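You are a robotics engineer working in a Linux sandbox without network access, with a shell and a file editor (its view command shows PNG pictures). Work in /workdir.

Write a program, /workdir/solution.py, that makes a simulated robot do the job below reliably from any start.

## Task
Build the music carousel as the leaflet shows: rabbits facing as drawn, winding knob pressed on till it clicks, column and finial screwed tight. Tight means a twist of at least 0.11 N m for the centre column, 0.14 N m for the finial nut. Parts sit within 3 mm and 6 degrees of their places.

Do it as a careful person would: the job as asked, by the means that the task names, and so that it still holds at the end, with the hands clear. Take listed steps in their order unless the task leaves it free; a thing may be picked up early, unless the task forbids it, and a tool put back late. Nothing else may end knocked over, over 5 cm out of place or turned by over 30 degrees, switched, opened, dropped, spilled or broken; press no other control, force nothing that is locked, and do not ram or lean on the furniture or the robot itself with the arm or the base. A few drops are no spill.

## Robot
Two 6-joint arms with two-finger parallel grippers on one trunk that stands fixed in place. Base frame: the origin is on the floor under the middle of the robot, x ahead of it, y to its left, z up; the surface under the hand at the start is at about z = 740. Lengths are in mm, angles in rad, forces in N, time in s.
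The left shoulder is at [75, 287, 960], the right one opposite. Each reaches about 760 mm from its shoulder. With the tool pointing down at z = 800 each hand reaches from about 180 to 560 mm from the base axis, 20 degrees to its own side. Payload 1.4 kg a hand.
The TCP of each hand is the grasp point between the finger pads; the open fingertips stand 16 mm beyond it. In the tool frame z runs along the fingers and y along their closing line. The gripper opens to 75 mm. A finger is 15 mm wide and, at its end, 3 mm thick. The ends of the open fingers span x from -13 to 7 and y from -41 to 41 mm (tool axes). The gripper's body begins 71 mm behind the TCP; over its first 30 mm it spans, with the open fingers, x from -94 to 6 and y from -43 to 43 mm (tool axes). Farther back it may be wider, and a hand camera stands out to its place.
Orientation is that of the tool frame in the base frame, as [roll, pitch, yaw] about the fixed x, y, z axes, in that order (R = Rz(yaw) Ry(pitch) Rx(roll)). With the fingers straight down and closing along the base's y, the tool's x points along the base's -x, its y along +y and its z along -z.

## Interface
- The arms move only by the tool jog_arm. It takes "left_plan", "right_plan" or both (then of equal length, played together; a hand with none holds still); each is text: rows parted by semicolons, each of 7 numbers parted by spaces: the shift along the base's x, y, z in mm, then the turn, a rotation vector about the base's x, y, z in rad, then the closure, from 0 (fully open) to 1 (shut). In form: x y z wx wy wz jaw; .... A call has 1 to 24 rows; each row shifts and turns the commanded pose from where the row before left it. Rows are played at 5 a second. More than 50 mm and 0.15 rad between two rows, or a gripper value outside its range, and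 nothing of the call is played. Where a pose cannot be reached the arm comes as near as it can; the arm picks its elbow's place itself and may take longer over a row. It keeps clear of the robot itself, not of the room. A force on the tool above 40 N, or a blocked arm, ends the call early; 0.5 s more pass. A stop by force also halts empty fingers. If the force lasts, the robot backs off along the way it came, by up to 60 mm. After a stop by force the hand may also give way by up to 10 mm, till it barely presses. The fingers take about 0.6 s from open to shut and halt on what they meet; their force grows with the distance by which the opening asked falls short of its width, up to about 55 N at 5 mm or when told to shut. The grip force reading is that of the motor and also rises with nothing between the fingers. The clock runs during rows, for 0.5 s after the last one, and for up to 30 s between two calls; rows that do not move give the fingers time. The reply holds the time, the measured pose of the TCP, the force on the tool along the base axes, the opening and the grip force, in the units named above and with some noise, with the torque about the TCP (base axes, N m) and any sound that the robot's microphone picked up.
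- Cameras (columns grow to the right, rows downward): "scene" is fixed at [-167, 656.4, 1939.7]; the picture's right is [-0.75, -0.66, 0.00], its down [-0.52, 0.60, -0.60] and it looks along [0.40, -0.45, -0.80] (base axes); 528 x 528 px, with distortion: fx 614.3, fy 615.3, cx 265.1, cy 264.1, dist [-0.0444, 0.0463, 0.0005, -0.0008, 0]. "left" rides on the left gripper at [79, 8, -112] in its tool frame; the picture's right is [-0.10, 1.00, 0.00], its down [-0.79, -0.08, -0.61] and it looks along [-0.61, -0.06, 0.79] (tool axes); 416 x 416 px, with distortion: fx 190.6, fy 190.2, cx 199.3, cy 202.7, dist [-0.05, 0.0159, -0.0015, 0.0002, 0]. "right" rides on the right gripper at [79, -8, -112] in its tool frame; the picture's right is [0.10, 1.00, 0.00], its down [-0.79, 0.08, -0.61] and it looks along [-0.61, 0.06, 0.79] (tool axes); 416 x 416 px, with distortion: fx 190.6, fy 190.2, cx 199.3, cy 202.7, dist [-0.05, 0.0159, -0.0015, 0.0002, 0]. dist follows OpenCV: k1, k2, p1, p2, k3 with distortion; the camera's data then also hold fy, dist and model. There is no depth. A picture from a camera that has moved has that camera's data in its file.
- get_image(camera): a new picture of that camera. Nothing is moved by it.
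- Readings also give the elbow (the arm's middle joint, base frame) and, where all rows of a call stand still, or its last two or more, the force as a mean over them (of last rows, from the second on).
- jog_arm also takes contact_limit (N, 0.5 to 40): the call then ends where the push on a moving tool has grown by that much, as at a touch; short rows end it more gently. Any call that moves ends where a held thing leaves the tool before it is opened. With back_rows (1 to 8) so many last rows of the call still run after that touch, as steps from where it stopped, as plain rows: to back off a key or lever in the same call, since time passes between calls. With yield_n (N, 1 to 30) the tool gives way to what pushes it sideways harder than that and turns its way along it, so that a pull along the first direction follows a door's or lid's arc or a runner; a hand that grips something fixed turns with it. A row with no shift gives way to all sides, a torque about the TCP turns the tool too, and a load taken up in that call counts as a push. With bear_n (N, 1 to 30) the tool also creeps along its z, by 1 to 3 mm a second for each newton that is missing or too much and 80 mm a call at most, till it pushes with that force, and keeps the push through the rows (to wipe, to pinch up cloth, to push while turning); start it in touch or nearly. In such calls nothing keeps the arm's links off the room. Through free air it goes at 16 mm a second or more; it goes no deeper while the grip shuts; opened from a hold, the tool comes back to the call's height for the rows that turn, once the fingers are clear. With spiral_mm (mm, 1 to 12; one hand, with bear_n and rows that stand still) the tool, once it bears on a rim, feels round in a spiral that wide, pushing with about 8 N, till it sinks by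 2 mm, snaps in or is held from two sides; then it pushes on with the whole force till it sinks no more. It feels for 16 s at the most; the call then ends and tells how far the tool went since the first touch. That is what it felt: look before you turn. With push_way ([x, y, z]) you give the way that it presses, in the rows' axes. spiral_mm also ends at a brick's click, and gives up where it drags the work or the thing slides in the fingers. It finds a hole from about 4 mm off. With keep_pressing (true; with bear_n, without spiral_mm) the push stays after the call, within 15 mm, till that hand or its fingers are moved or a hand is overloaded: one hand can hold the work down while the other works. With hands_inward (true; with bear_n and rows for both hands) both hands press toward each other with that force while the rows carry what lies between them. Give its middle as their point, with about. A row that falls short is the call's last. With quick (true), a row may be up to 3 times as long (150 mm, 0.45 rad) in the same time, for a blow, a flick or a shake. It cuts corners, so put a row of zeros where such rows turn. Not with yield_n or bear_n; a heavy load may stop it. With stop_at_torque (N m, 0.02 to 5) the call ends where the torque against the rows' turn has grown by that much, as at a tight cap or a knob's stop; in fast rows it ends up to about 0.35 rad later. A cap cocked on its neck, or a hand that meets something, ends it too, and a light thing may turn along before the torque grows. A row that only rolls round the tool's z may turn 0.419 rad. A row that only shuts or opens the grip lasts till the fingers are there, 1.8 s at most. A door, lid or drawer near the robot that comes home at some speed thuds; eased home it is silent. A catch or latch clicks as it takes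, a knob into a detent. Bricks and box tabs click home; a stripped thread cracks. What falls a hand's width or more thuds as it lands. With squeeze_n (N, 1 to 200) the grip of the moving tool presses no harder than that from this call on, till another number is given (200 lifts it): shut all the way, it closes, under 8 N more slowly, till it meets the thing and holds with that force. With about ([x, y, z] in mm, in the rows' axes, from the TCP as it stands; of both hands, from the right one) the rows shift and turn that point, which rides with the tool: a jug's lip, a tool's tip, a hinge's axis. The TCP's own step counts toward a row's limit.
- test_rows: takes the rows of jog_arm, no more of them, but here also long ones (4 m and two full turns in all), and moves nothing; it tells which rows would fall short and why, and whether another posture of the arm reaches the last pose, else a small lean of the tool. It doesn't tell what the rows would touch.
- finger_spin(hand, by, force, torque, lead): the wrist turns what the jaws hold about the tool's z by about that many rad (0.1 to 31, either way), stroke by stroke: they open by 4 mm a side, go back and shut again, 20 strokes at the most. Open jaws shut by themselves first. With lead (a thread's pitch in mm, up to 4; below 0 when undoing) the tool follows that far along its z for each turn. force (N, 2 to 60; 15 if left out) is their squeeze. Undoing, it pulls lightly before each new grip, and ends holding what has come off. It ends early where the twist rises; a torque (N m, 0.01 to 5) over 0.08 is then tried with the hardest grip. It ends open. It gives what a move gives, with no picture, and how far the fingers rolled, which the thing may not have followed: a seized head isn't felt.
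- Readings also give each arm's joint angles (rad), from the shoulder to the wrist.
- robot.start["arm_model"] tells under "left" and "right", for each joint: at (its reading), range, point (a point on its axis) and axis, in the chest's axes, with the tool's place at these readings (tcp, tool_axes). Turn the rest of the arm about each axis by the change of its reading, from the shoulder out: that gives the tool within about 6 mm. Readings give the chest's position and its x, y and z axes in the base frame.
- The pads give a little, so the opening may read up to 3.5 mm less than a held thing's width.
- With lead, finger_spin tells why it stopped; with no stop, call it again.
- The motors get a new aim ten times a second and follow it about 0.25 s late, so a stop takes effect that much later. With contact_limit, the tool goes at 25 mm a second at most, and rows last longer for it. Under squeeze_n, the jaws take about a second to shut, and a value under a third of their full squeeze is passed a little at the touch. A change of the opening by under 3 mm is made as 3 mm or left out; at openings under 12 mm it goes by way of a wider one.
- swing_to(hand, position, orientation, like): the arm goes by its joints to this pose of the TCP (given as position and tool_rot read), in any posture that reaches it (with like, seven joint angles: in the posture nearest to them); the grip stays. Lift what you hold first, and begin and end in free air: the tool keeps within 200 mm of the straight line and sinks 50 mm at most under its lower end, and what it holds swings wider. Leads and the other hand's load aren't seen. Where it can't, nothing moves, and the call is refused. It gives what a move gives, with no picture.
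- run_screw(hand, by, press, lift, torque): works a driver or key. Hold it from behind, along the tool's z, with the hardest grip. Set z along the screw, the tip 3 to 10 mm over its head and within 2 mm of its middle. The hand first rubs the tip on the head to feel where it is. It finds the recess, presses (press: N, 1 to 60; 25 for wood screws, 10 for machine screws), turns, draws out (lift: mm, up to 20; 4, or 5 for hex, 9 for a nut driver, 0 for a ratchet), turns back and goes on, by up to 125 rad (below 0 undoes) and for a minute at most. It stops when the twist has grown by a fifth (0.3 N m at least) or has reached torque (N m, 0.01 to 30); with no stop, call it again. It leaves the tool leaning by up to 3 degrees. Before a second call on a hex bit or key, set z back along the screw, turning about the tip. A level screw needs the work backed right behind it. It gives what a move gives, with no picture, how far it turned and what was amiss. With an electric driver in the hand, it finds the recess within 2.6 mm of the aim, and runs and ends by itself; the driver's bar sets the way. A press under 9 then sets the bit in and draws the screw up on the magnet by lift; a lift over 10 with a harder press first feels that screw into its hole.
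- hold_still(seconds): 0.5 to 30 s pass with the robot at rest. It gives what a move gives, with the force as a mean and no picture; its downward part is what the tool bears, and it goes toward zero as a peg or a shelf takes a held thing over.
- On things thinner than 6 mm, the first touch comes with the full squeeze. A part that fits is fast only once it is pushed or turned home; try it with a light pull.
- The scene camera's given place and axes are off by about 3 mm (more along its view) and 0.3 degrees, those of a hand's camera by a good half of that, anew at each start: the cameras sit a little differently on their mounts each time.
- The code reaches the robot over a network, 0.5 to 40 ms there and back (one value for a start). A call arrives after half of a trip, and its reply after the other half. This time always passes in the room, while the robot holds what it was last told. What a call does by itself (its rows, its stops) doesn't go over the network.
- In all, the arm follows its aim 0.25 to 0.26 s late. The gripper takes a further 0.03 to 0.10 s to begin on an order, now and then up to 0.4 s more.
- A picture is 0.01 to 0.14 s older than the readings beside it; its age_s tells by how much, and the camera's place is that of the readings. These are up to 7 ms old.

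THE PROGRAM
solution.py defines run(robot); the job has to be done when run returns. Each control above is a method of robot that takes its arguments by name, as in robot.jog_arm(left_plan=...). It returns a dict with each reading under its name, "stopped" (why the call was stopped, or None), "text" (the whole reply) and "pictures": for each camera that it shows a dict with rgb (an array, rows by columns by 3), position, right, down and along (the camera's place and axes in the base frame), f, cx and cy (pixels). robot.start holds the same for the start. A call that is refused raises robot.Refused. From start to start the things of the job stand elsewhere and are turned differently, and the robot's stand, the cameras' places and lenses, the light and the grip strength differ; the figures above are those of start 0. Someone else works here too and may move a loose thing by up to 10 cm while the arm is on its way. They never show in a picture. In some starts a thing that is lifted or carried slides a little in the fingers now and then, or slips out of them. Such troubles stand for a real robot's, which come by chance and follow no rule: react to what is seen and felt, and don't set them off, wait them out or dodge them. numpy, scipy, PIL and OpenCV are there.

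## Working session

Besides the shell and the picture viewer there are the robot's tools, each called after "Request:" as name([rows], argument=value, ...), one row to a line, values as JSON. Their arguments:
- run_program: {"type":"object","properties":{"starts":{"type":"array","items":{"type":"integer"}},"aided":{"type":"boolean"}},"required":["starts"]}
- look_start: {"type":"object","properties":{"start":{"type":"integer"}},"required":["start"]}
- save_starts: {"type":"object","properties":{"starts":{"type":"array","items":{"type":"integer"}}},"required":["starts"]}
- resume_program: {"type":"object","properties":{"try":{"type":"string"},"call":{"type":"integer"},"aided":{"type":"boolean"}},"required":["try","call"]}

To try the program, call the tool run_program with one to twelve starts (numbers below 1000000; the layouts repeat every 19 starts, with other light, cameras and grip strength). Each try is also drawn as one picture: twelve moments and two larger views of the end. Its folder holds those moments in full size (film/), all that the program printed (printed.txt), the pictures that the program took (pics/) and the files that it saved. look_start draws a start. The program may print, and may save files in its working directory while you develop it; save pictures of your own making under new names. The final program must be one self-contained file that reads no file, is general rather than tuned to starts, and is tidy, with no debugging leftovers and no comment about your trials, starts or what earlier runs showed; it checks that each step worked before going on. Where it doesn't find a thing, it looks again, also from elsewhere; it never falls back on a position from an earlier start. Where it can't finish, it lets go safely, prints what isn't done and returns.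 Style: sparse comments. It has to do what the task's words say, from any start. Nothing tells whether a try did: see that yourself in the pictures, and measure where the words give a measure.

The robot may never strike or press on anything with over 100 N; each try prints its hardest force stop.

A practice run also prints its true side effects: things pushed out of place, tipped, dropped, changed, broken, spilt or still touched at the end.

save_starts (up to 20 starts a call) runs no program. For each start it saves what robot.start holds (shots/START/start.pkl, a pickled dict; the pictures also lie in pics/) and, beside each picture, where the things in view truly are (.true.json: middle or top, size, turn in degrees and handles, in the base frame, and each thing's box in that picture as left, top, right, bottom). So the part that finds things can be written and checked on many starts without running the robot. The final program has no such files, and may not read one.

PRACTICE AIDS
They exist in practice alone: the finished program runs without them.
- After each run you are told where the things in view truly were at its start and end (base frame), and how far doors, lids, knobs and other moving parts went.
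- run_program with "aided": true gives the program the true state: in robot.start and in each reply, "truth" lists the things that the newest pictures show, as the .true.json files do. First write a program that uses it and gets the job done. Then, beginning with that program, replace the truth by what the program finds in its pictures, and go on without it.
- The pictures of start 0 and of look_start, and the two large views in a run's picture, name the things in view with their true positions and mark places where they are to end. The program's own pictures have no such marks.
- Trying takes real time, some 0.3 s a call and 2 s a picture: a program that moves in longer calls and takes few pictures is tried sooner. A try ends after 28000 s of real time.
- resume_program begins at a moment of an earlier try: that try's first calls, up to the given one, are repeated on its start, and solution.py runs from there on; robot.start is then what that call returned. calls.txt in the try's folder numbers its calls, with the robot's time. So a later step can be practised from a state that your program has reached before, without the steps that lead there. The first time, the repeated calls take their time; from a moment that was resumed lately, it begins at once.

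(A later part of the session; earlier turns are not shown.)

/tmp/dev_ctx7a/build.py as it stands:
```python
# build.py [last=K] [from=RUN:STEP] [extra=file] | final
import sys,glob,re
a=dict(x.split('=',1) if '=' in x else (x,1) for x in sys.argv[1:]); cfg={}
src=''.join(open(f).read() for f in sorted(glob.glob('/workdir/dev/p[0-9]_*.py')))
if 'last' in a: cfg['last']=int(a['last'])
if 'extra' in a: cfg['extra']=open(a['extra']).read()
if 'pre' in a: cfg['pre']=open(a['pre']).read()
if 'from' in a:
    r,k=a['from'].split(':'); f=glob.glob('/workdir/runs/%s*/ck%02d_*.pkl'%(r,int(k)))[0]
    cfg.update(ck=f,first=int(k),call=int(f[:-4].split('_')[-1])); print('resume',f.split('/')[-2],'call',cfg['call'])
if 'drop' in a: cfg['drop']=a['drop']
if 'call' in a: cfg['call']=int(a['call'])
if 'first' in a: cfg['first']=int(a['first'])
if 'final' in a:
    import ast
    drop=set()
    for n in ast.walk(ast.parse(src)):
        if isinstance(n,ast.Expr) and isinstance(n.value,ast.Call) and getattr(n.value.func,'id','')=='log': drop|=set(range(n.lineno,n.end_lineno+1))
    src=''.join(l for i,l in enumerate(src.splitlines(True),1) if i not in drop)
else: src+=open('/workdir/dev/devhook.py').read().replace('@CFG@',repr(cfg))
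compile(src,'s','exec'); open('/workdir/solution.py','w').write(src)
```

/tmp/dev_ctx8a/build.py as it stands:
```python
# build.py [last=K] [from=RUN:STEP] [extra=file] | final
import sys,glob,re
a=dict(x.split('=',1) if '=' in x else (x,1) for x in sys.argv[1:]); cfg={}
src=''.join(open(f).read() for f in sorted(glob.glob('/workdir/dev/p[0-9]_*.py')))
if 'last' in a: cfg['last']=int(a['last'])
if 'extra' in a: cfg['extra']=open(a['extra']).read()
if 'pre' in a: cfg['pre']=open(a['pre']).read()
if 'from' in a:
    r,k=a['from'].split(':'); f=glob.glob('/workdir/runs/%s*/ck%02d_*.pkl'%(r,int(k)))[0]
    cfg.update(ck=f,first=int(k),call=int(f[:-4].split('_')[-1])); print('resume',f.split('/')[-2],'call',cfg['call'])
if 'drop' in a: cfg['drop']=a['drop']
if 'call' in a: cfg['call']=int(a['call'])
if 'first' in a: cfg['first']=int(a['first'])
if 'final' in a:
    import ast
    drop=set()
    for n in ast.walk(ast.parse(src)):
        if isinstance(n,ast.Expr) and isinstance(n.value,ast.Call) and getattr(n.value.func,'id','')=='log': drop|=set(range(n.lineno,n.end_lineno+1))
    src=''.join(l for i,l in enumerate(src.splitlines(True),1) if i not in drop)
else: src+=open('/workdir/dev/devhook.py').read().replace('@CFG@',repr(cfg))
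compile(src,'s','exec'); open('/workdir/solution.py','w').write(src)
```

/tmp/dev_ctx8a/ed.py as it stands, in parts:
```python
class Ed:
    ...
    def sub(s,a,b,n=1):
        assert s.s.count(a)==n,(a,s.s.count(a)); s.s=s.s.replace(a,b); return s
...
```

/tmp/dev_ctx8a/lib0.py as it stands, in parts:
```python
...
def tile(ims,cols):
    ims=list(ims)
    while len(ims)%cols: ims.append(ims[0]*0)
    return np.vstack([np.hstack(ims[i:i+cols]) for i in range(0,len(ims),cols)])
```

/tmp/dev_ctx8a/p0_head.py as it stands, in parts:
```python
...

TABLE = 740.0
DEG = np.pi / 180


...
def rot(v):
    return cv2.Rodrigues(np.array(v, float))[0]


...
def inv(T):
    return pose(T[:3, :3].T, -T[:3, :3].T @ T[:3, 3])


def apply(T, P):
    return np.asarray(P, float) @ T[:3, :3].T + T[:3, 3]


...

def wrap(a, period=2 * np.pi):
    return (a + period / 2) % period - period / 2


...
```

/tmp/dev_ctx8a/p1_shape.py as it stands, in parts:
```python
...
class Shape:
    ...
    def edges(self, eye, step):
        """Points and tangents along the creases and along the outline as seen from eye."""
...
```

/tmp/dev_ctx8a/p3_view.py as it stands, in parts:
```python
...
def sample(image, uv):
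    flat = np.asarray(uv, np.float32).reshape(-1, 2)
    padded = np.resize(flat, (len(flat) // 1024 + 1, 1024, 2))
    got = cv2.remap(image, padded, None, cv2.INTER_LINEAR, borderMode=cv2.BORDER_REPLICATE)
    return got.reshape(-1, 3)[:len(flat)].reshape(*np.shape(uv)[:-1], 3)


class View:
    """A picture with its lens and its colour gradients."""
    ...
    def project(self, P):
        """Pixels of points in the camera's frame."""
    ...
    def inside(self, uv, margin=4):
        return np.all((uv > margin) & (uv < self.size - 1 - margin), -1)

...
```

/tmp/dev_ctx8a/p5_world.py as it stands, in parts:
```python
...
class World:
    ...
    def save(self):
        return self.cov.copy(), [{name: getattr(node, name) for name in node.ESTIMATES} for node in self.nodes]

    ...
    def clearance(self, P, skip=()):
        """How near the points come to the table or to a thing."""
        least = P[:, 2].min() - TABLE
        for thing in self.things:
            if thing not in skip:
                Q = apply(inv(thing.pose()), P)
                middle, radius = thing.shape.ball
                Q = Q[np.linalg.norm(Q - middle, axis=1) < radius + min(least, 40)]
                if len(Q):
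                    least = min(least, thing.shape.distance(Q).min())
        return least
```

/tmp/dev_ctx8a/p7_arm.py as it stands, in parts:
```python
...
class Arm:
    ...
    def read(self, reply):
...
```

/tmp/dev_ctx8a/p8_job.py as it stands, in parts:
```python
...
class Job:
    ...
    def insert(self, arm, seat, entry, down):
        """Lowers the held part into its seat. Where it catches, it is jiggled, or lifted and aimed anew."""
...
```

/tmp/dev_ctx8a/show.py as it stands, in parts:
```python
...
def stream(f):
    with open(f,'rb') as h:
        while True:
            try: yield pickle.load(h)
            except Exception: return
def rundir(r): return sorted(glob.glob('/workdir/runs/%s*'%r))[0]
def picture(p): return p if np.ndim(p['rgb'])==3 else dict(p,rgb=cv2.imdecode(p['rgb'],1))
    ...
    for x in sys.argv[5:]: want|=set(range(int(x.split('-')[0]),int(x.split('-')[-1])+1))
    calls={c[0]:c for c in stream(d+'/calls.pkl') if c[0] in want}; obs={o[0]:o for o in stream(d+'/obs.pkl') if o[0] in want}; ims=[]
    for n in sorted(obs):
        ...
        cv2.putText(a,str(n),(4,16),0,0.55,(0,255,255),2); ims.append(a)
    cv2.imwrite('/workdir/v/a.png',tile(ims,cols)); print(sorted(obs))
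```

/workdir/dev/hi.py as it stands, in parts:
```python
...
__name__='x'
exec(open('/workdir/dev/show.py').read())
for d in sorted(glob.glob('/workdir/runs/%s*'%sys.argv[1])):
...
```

```bash
cd /workdir && python dev/build.py >/dev/null; diff runs/029_start30/solution.py solution.py | head -70; cat dev/p1_shape.py dev/p3_view.py
```

```text
867a868,898
> class Imprint:
>     """How a held part looks from the hand's camera, which stays the same unless the part slides."""
>     SLIDES = np.r_[0, np.arange(-5, 14.1, 0.5)]
> 
>     def __init__(self, view, camera, things, part):
>         corners = np.clip(view.project(apply(inv(camera) @ part.pose(), part.shape.outline)), 8, view.size - 8)
>         uv = np.stack(np.meshgrid(*map(np.arange, np.floor(corners.min(0)), corners.max(0) + 1)), -1)
>         rays = view.rays(uv.reshape(-1, 2))
>         far, _, who = trace([(t.shape, t.pose()) for t in things], camera, rays)
>         inner = cv2.erode((who == things.index(part)).reshape(uv.shape[:2]).astype(np.uint8), np.ones((3, 3)))
>         self.points = (rays * far[:, None])[inner.ravel() > 0]
>         self.marks = self.texture(view, self.points)
> 
>     @staticmethod
>     def texture(view, points):
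>         t = tints(view.rgb)
>         t -= cv2.GaussianBlur(t, (1, 0), 0, sigmaY=2.5)
>         return np.tanh(sample(t, view.project(points)) / (0.07, 0.125, 0.225))
> 
>     def slide(self, view, way):
>         """How far the part has slid along a way, in the camera's axes, since the last picture."""
>         found = self.texture(view, self.points + self.SLIDES[:, None, None] * way)
>         sizes = np.sqrt((found ** 2).sum((1, 2)) * (self.marks ** 2).sum()) + 1e-6
>         misfit = 1.03 - (found * self.marks).sum((1, 2)) / sizes
>         slide = self.SLIDES[misfit.argmin()]
>         if abs(slide) < 1.5 or misfit[0] < 1.4 * misfit.min():
>             return 0.0
>         self.points = self.points + slide * way
>         return slide
> 
> 
891c922
<         self.q, self.held, self.width, self.jaw = None, None, 0.0, 0.0
---
>         self.q, self.held, self.imprint, self.width, self.jaw = None, None, None, 0.0, 0.0
941a973,979
>         if self.held:
>             down = unit(-self.pose()[2, :3] * [1, 0, 1])
>             slide = self.imprint.slide(view, down @ self.mount[:3, :3])
>             if slide:
>                 log("SLID", self.held.kind, slide)
>                 self.held.shift(np.r_[slide * down, 0, 0, 0])
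>                 self.world.loosen(self.held, spread(0.2, 0.6, 0.5), PADS)
1211c1249
<         if arm.held and arm.held.seen < 0.4:
---
>         if arm.held and arm.held.seen < 0.4 and arm.held.kind != "pole":
1338c1376
<         arm.look()
---
>         arm.imprint = Imprint(arm.look(), arm.camera.pose(), self.world.things + arm.gripper, part)
1844c1882
<         if isinstance(o, type) and o.__name__ in ('Job', 'Arm', 'World', 'Thing', 'Shape', 'View'): return o.__name__
---
>         if isinstance(o, type) and o.__name__ in ('Job', 'Arm', 'World', 'Thing', 'Shape', 'View', 'Imprint'): return o.__name__
# ---------------------------------------------------------------- shapes

class Shape:
    """A rigid thing made of turned profiles and convex blocks."""

    def __init__(self):
        self.cones, self.hulls, self.circles, self.lines = [], [], [], []
        self.corners = []

    def turned(self, colour, profile, x=0.0, y=0.0, creases=None):
        """Profile points (r, z) run up the outside and inward over the top."""
        for a, b in zip(profile, profile[1:]):
            self.cones.append((x, y, *a, *b, *colour))
        for i, (r, z) in enumerate(profile):
            if r > 0 and (creases is None or i in creases):
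                self.circles.append((x, y, r, z))
            self.corners += [(x - r, y - r, z), (x + r, y + r, z)]
        return self

    def tube(self, colour, outer, inner, z0, z1, x=0.0, y=0.0):
        self.turned(colour, [(outer, z0), (outer, z1), (inner, z1)], x, y)
        if inner:
            self.turned(np.multiply(colour, 0.35), [(inner, z1), (inner, z0), (0, z0 + 0.01)], x, y, creases=())
        return self

    def block(self, colour, points, edges=True):
        P = np.array(points, float)
        planes = ConvexHull(P).equations
        planes = planes[np.sort(np.unique(planes.round(3) + 0.0, axis=0, return_index=True)[1])]
        self.hulls.append((planes, colour))
        on = (np.abs(P @ planes[:, :3].T + planes[:, 3]) < 0.02).astype(int)
        if edges:
            self.lines += [(P[i], P[j]) for i, j in zip(*np.nonzero(np.triu(on @ on.T >= 2, 1)))]
        self.corners += list(P)
        return self

    def box(self, colour, a, b, z0, z1, T=np.eye(4), edges=True):
        corners = [(x, y, z) for x in (-a / 2, a / 2) for y in (-b / 2, b / 2) for z in (z0, z1)]
        return self.block(colour, apply(T, corners), edges)

    def frame(self, colour, a, b, wall, z0, z1, T=np.eye(4)):
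        """Four walls round an opening of a by b."""
        for s in (-1, 1):
            self.box(colour, a + 2 * wall, wall, z0, z1, T @ at(0, s * (b + wall) / 2), False)
            self.box(colour, wall, b, z0, z1, T @ at(s * (a + wall) / 2), False)
        for w in (0, wall):
            ring = [(sx * (a / 2 + w), sy * (b / 2 + w)) for sx, sy in ((-1, -1), (1, -1), (1, 1), (-1, 1))]
            for p, q in zip(ring, ring[1:] + ring[:1]):
                for line in ([(*p, z0), (*q, z0)], [(*p, z1), (*q, z1)], [(*p, z0), (*p, z1)]):
                    self.lines.append(tuple(apply(T, line)))
        return self

    @cached_property
    def ball(self):
        lo, hi = np.min(self.corners, 0), np.max(self.corners, 0)
        return (lo + hi) / 2, norm(hi - lo) / 2

    @cached_property
    def outline(self):
        return self.edges(np.array([0, 0, 500.0]), 5)[0]

    def distance(self, P):
        """About how far each point lies outside the shape."""
        d = np.full(len(P), np.inf)
        for x, y, r0, z0, r1, z1, *_ in self.cones:
            if z1 > z0 + 0.05:
                side = np.hypot(P[:, 0] - x, P[:, 1] - y) - np.interp(P[:, 2], (z0, z1), (r0, r1))
                end = np.maximum(z0 - P[:, 2], P[:, 2] - z1)
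                d = np.minimum(d, np.where((side > 0) & (end > 0), np.hypot(side, end), np.maximum(side, end)))
        for planes, _ in self.hulls:
            d = np.minimum(d, (P @ planes[:, :3].T + planes[:, 3]).max(1))
        return d

    def edges(self, eye, step):
        """Points and tangents along the creases and along the outline as seen from eye."""
        lines = list(self.lines)
        for x, y, r0, z0, r1, z1, *_ in self.cones:
            if abs(z1 - z0) > 0.5:
                c = (r0 + (r1 - r0) * (eye[2] - z0) / (z1 - z0)) / (np.hypot(eye[0] - x, eye[1] - y) + 1e-9)
                for s in (-1, 1) if abs(c) < 1 else ():
                    a = np.arctan2(eye[1] - y, eye[0] - x) + s * np.arccos(c)
                    u, o = np.array([np.cos(a), np.sin(a), 0]), np.array([x, y, 0])
                    lines.append((o + r0 * u + [0, 0, z0], o + r1 * u + [0, 0, z1]))
        P, T = [], []
        for p, q in lines:
            n = int(norm(q - p) / step + 0.613)
            P.append(p + (q - p) * ((np.arange(n) + 0.5) / max(n, 1))[:, None])
            T.append(np.tile(unit(q - p), (n, 1)))
        for x, y, r, z in self.circles:
            n = int(2 * np.pi * r / step) + 3
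            a = np.arange(n) * 2 * np.pi / n
            P.append(np.c_[x + r * np.cos(a), y + r * np.sin(a), np.full(n, z)])
            T.append(np.c_[-np.sin(a), np.cos(a), np.zeros(n)])
        return np.vstack(P), np.vstack(T)

    def cast(self, eye, D):
        """Distance, normal and colour where the rays from eye along D first meet the shape."""
        far, N, C = np.full(len(D), np.inf), np.zeros((len(D), 3)), np.zeros((len(D), 3))
        for x, y, r0, z0, r1, z1, *colour in self.cones:
            ox, oy = eye[0] - x, eye[1] - y
            if abs(z1 - z0) < 0.05:
                t = (z0 - eye[2]) / (D[:, 2] + 1e-12)
                r = np.hypot(ox + t * D[:, 0], oy + t * D[:, 1])
                ok = (r >= min(r0, r1)) & (r <= max(r0, r1))
            else:
                k = (r1 - r0) / (z1 - z0)
                re = r0 + k * (eye[2] - z0)
                a = D[:, 0] ** 2 + D[:, 1] ** 2 - (k * D[:, 2]) ** 2 + 1e-12
                b = ox * D[:, 0] + oy * D[:, 1] - re * k * D[:, 2]
                disc = b * b - a * (ox * ox + oy * oy - re * re)
                t = (-b - np.sign(z1 - z0) * np.sqrt(np.abs(disc))) / a
                z = eye[2] + t * D[:, 2]
                ok = (disc > 0) & (z >= min(z0, z1)) & (z <= max(z0, z1))
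            i = np.nonzero(ok & (t > 0) & (t < far))[0]
            if len(i):
                radial = unit(np.c_[ox + t[i] * D[i, 0], oy + t[i] * D[i, 1]])
                far[i], N[i], C[i] = t[i], unit(np.c_[radial * (z1 - z0), np.full(len(i), r0 - r1)]), colour
        for planes, colour in self.hulls:
            toward = D @ planes[:, :3].T + 1e-12
            t = -(planes[:, :3] @ eye + planes[:, 3]) / toward
            enter = np.where(toward < 0, t, -np.inf)
            t_in = enter.max(1)
            i = np.nonzero((t_in < np.where(toward > 0, t, np.inf).min(1)) & (t_in > 0) & (t_in < far))[0]
            far[i], N[i], C[i] = t_in[i], planes[enter[i].argmax(1), :3], colour
        return far, N, C


# ---------------------------------------------------------------- pictures

OPPONENT = np.array([[1 / 3, 1 / 3, 1 / 3], [1.5, -1.5, 0], [0.7, 0.7, -1.4]])
UNKNOWN = -2


def sample(image, uv):
    flat = np.asarray(uv, np.float32).reshape(-1, 2)
    padded = np.resize(flat, (len(flat) // 1024 + 1, 1024, 2))
    got = cv2.remap(image, padded, None, cv2.INTER_LINEAR, borderMode=cv2.BORDER_REPLICATE)
    return got.reshape(-1, 3)[:len(flat)].reshape(*np.shape(uv)[:-1], 3)


class View:
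    """A picture with its lens and its colour gradients."""

    def __init__(self, picture, smooth=0.7):
        self.rgb = np.asarray(picture["rgb"], np.float32)
        self.size = np.array(self.rgb.shape[1::-1])
        self.f = np.array([picture["f"], picture.get("fy", picture["f"])])
        self.c = np.array([picture["cx"], picture["cy"]])
        self.dist = np.array(picture.get("dist", np.zeros(5)), float)
        u, _, vt = np.linalg.svd(np.array([picture[k] for k in ("right", "down", "along")], float).T)
        self.given = pose(u @ vt, picture["position"])
        self.mean = cv2.GaussianBlur(self.rgb, (0, 0), 2.5) + 14
        self.fine, self.wide = self.gradients(smooth), self.gradients(1.6)

    def gradients(self, sigma):
        soft = cv2.GaussianBlur(self.rgb, (0, 0), sigma)
        return [cv2.Scharr(soft, cv2.CV_32F, dx, 1 - dx, scale=1 / 32) for dx in (1, 0)]

    def project(self, P):
        """Pixels of points in the camera's frame."""
        x, y = np.moveaxis(np.clip(P[..., :2] / np.maximum(P[..., 2:], 1e-3), -1.8, 1.8), -1, 0)
        k1, k2, p1, p2, k3 = self.dist
        r2 = x * x + y * y
        s = 1 + r2 * (k1 + r2 * (k2 + r2 * k3))
        return self.c + self.f * np.stack([x * s + 2 * p1 * x * y + p2 * (r2 + 2 * x * x),
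                                           y * s + 2 * p2 * x * y + p1 * (r2 + 2 * y * y)], -1)

    def rays(self, uv):
        P = np.c_[(uv - self.c) / self.f, np.ones(len(uv))]
        for _ in range(6):
            P[:, :2] += (uv - self.project(P)) / self.f
        return unit(P)

    def inside(self, uv, margin=4):
        return np.all((uv > margin) & (uv < self.size - 1 - margin), -1)

    def across(self, gradients, uv, e):
        """How well the colour step at uv, across each edge of e, agrees with the expected one."""
        g = sample(gradients[0], uv) * e.normal[:, :1] + sample(gradients[1], uv) * e.normal[:, 1:]
        return (g / sample(self.mean, e.uv if gradients is self.fine else uv)) @ OPPONENT.T


def trace(items, camera, D):
    """Distance, shaded colour and item index for rays D (camera's frame); items are (shape, pose) pairs."""
    eye, D = camera[:3, 3], D @ camera[:3, :3].T
    far = np.where(D[:, 2] < -0.02, (TABLE - eye[2]) / np.minimum(D[:, 2], -0.02), 1e5)
    colour, up = np.tile(np.array(PINE, float), (len(D), 1)), np.ones(len(D))
    who = np.full(len(D), -1)
    for k, (shape, T) in enumerate(items):
        middle, radius = shape.ball
        o = apply(T, middle) - eye
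        i = np.nonzero(o @ o - np.maximum(D @ o, 0) ** 2 < radius ** 2)[0]
        if len(i):
            t, N, C = shape.cast(apply(inv(T), eye), D[i] @ T[:3, :3])
            near = t < far[i] + 0.01
            i = i[near]
            far[i], colour[i], up[i], who[i] = t[near], C[near], N[near] @ T[2, :3], k
    return far, colour * (0.66 + 0.34 * up[:, None]), who


class Edges:
    """The edge points of the wanted items that a camera should see, with the colour step across each."""

    def __init__(self, view, camera, items, wanted, spacing=2.5):
        parts = []
        for k in wanted:
            shape, T = items[k]
            eye = apply(inv(T), camera[:3, 3])
            step = spacing * max(norm(eye - shape.ball[0]), 100) / view.f[0]
            P, tangent = shape.edges(eye, step)
            C = inv(camera) @ T
            parts.append(np.c_[np.full(len(P), k), np.arange(len(P)), np.full(len(P), step), P, apply(C, P),
                               apply(C, P + 0.1 * tangent)])
        A = np.vstack(parts)
        A = A[(A[:, 8] > 20) & view.inside(view.project(A[:, 6:9]))]
        uv = view.project(A[:, 6:9])
        along = view.project(A[:, 9:12]) - uv
        distance = np.linalg.norm(A[:, 6:9], axis=1)
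        normal = unit(along)[:, ::-1] * [1, -1]
        offsets = np.array([0.25, 1.0, -1.0, 3.0, -3.0, -0.25])[:, None, None]
        far, colour, who = trace(items, camera, view.rays((uv + offsets * normal).reshape(-1, 2)))
        far, colour, who = far.reshape(6, -1), colour.reshape(6, -1, 3), who.reshape(6, -1)
        step = (colour[1] - colour[2]) / ((colour[1] + colour[2]) / 2 + 14) @ OPPONENT.T
        size = np.linalg.norm(step, axis=1)
        own = who == A[:, 0]
        covered = ((far < distance - 4) & ~own & (who >= 0)).any(0)
        keep = (np.maximum(far[0], far[5]) > distance - 1) & ~covered & (size > 0.15) & (own[1] | own[2])
        keep &= np.linalg.norm(along, axis=1) > 0.03 * view.f[0] / distance
        rival = sum(np.linalg.norm((colour[a] - colour[b]) / (colour[a] + 14) @ OPPONENT.T, axis=1)
                    for a, b in ((1, 3), (2, 4)))
        self.item, self.index, self.step = A[keep, 0].astype(int), A[keep, 1].astype(int), A[keep, 2]
        self.point, self.uv, self.normal = A[keep, 3:6], uv[keep], normal[keep]
        self.way, self.size = unit(step[keep]), size[keep]
        self.trust = (np.minimum(size / 0.6, 1) / (1 + 1.5 * rival / np.maximum(size, 0.1)))[keep]

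    def subset(self, chosen):
        few = copy(self)
        few.__dict__ = {name: value[chosen] for name, value in vars(self).items()}
        return few

    def agreement(self, g):
        along = (g * self.way).sum(-1)
        return along - 0.4 * np.sqrt(np.maximum((g * g).sum(-1) - along ** 2, 0))

    def score(self, view, uv):
        """From 0 to 1 for each point: whether its edge shows at uv."""
        s = self.agreement(view.across(view.wide, uv, self))
        return np.clip(s / (0.03 + 0.09 * self.size), -0.3, 1) * view.inside(uv, 1)

    def match(self, view, uv, reach):
        """The offset along each normal from uv to the edge in the picture, and its weight."""
        d = np.arange(-reach - 0.5, reach + 0.6, 0.5)
        g = view.across(view.fine, uv + d[:, None, None] * self.normal, self)
        s, a = self.agreement(g), (g * self.way).sum(-1)
        peak = (a[1:-1] >= a[:-2]) & (a[1:-1] > a[2:])
        merit = peak * np.maximum(s[1:-1], 0) * np.exp(-0.7 * (d[1:-1, None] / reach) ** 2)
        k, i = merit.argmax(0) + 1, np.arange(len(uv))
        curve = np.minimum(a[k - 1, i] - 2 * a[k, i] + a[k + 1, i], -1e-9)
        offset = d[k] + np.clip(0.25 * (a[k - 1, i] - a[k + 1, i]) / curve, -0.3, 0.3)
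        strength = np.clip((s[k, i] - 0.012) / (0.02 + 0.08 * self.size), 0, 1)
        return offset, self.trust * strength * (merit[k - 1, i] > 0)
```

```bash
cd /workdir && cat > dev/rect.py <<'E'
# rect.py RUN x0 x1 y0 y1 n n ... : pictures laid on the table plane by the estimated camera
__name__='x'
exec(open('/workdir/dev/show.py').read())
d=rundir(sys.argv[1]); x0,x1,y0,y1=map(int,sys.argv[2:6]); ns=list(map(int,sys.argv[6:])); obs={o[0]:o for o in stream(d+'/obs.pkl') if o[0] in ns}; ims=[]
X,Y=np.meshgrid(np.arange(x1,x0,-.5),np.arange(y1,y0,-.5),indexing='ij')
for c in stream(d+'/calls.pkl'):
    if c[0] in obs:
        _,hand,_,cam,st,_=obs[c[0]]; v=View(picture(c[3]['pictures'][hand])); uv=v.project(apply(inv(cam),np.dstack([X,Y,X*0+TABLE+2])))
        a=(sample(v.rgb,uv)*v.inside(uv,0)[...,None]).astype(np.uint8)[...,::-1].copy(); a[::100]=a[:,::100]=(0,0,255); cv2.putText(a,str(c[0]),(4,16),0,0.55,(0,255,255),2); ims.append(a)
cv2.imwrite('/workdir/v/a.png',tile(ims,3))
E
python dev/rect.py 029_start30 520 770 80 330 144 151 168 173 183 185
```

```text
(no output)
```

View /workdir/v/a.png

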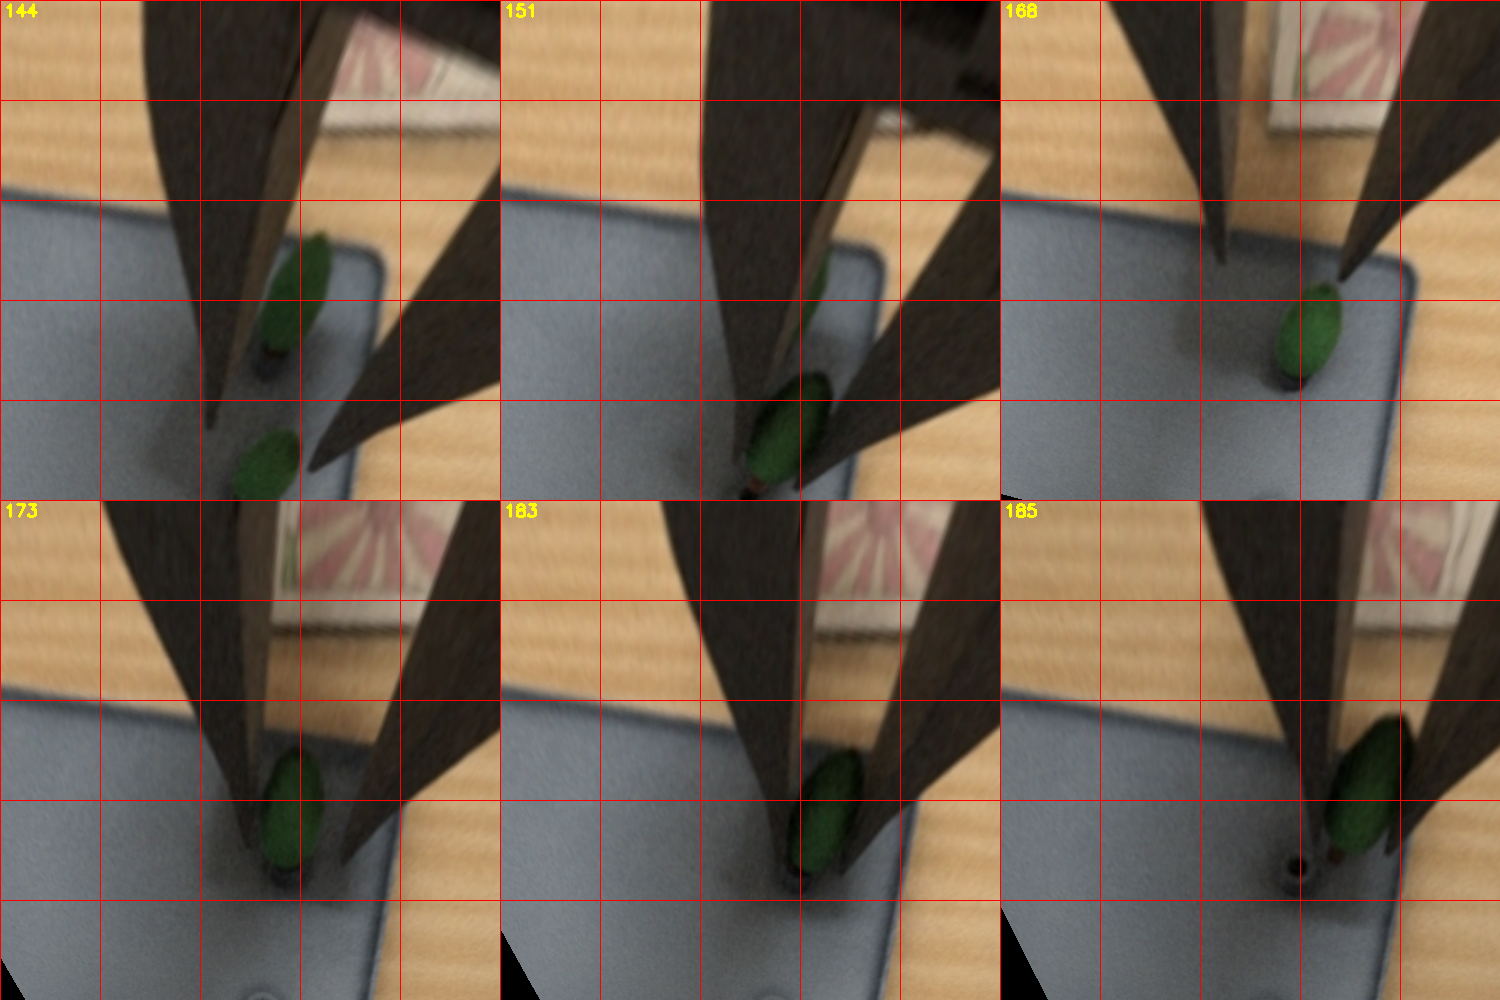

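```bash
cd /workdir && cat dev/ed.py
python - <<'E'
import sys; sys.path.insert(0,'/workdir/dev')
from ed import Ed
e=Ed('p1_shape.py')
e.sub("self.corners += [(x - r, y - r, z), (x + r, y + r, z)]","self.corners += [(x + r * np.cos(a), y + r * np.sin(a), z) for a in np.arange(12) * np.pi / 6]")
e.sub("return self.edges(np.array([0, 0, 500.0]), 5)[0]","return np.vstack([self.edges(np.array([0, 0, 500.0]), 5)[0], self.corners])")
e.save()
e=Ed('p0_head.py')
e.sub("TABLE = 740.0\n","TABLE = 740.0\nPLATFORM = (155.0, 905.0)  # the front and the top of the robot's own body\n")
e.sub('''def wrap(a''','''def flat(R):
    """R, tipped till the axis that is nearest to the vertical is vertical."""
    k = np.abs(R[2]).argmax()
    return rot(np.cross(R[:, k], [0, 0, np.sign(R[2, k])])) @ R


def wrap(a''')
e.save()
e=Ed('p5_world.py')
e.sub('''the table or to a thing."""
        least = P[:, 2].min() - TABLE''','''the table, to the robot's body or to a thing."""
        least = min(P[:, 2].min() - TABLE, (P[:, ::2] - PLATFORM).max(1).min())''')
e.save()
E
```

```text
class Ed:
    def __init__(s,f): s.f='/workdir/dev/'+f; s.s=open(s.f).read()
    def sub(s,a,b,n=1):
        assert s.s.count(a)==n,(a,s.s.count(a)); s.s=s.s.replace(a,b); return s
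    def between(s,a,b,new):
        i=s.s.index(a); j=s.s.index(b,i); s.s=s.s[:i]+new+s.s[j:]; return s
    def save(s): open(s.f,'w').write(s.s)
```

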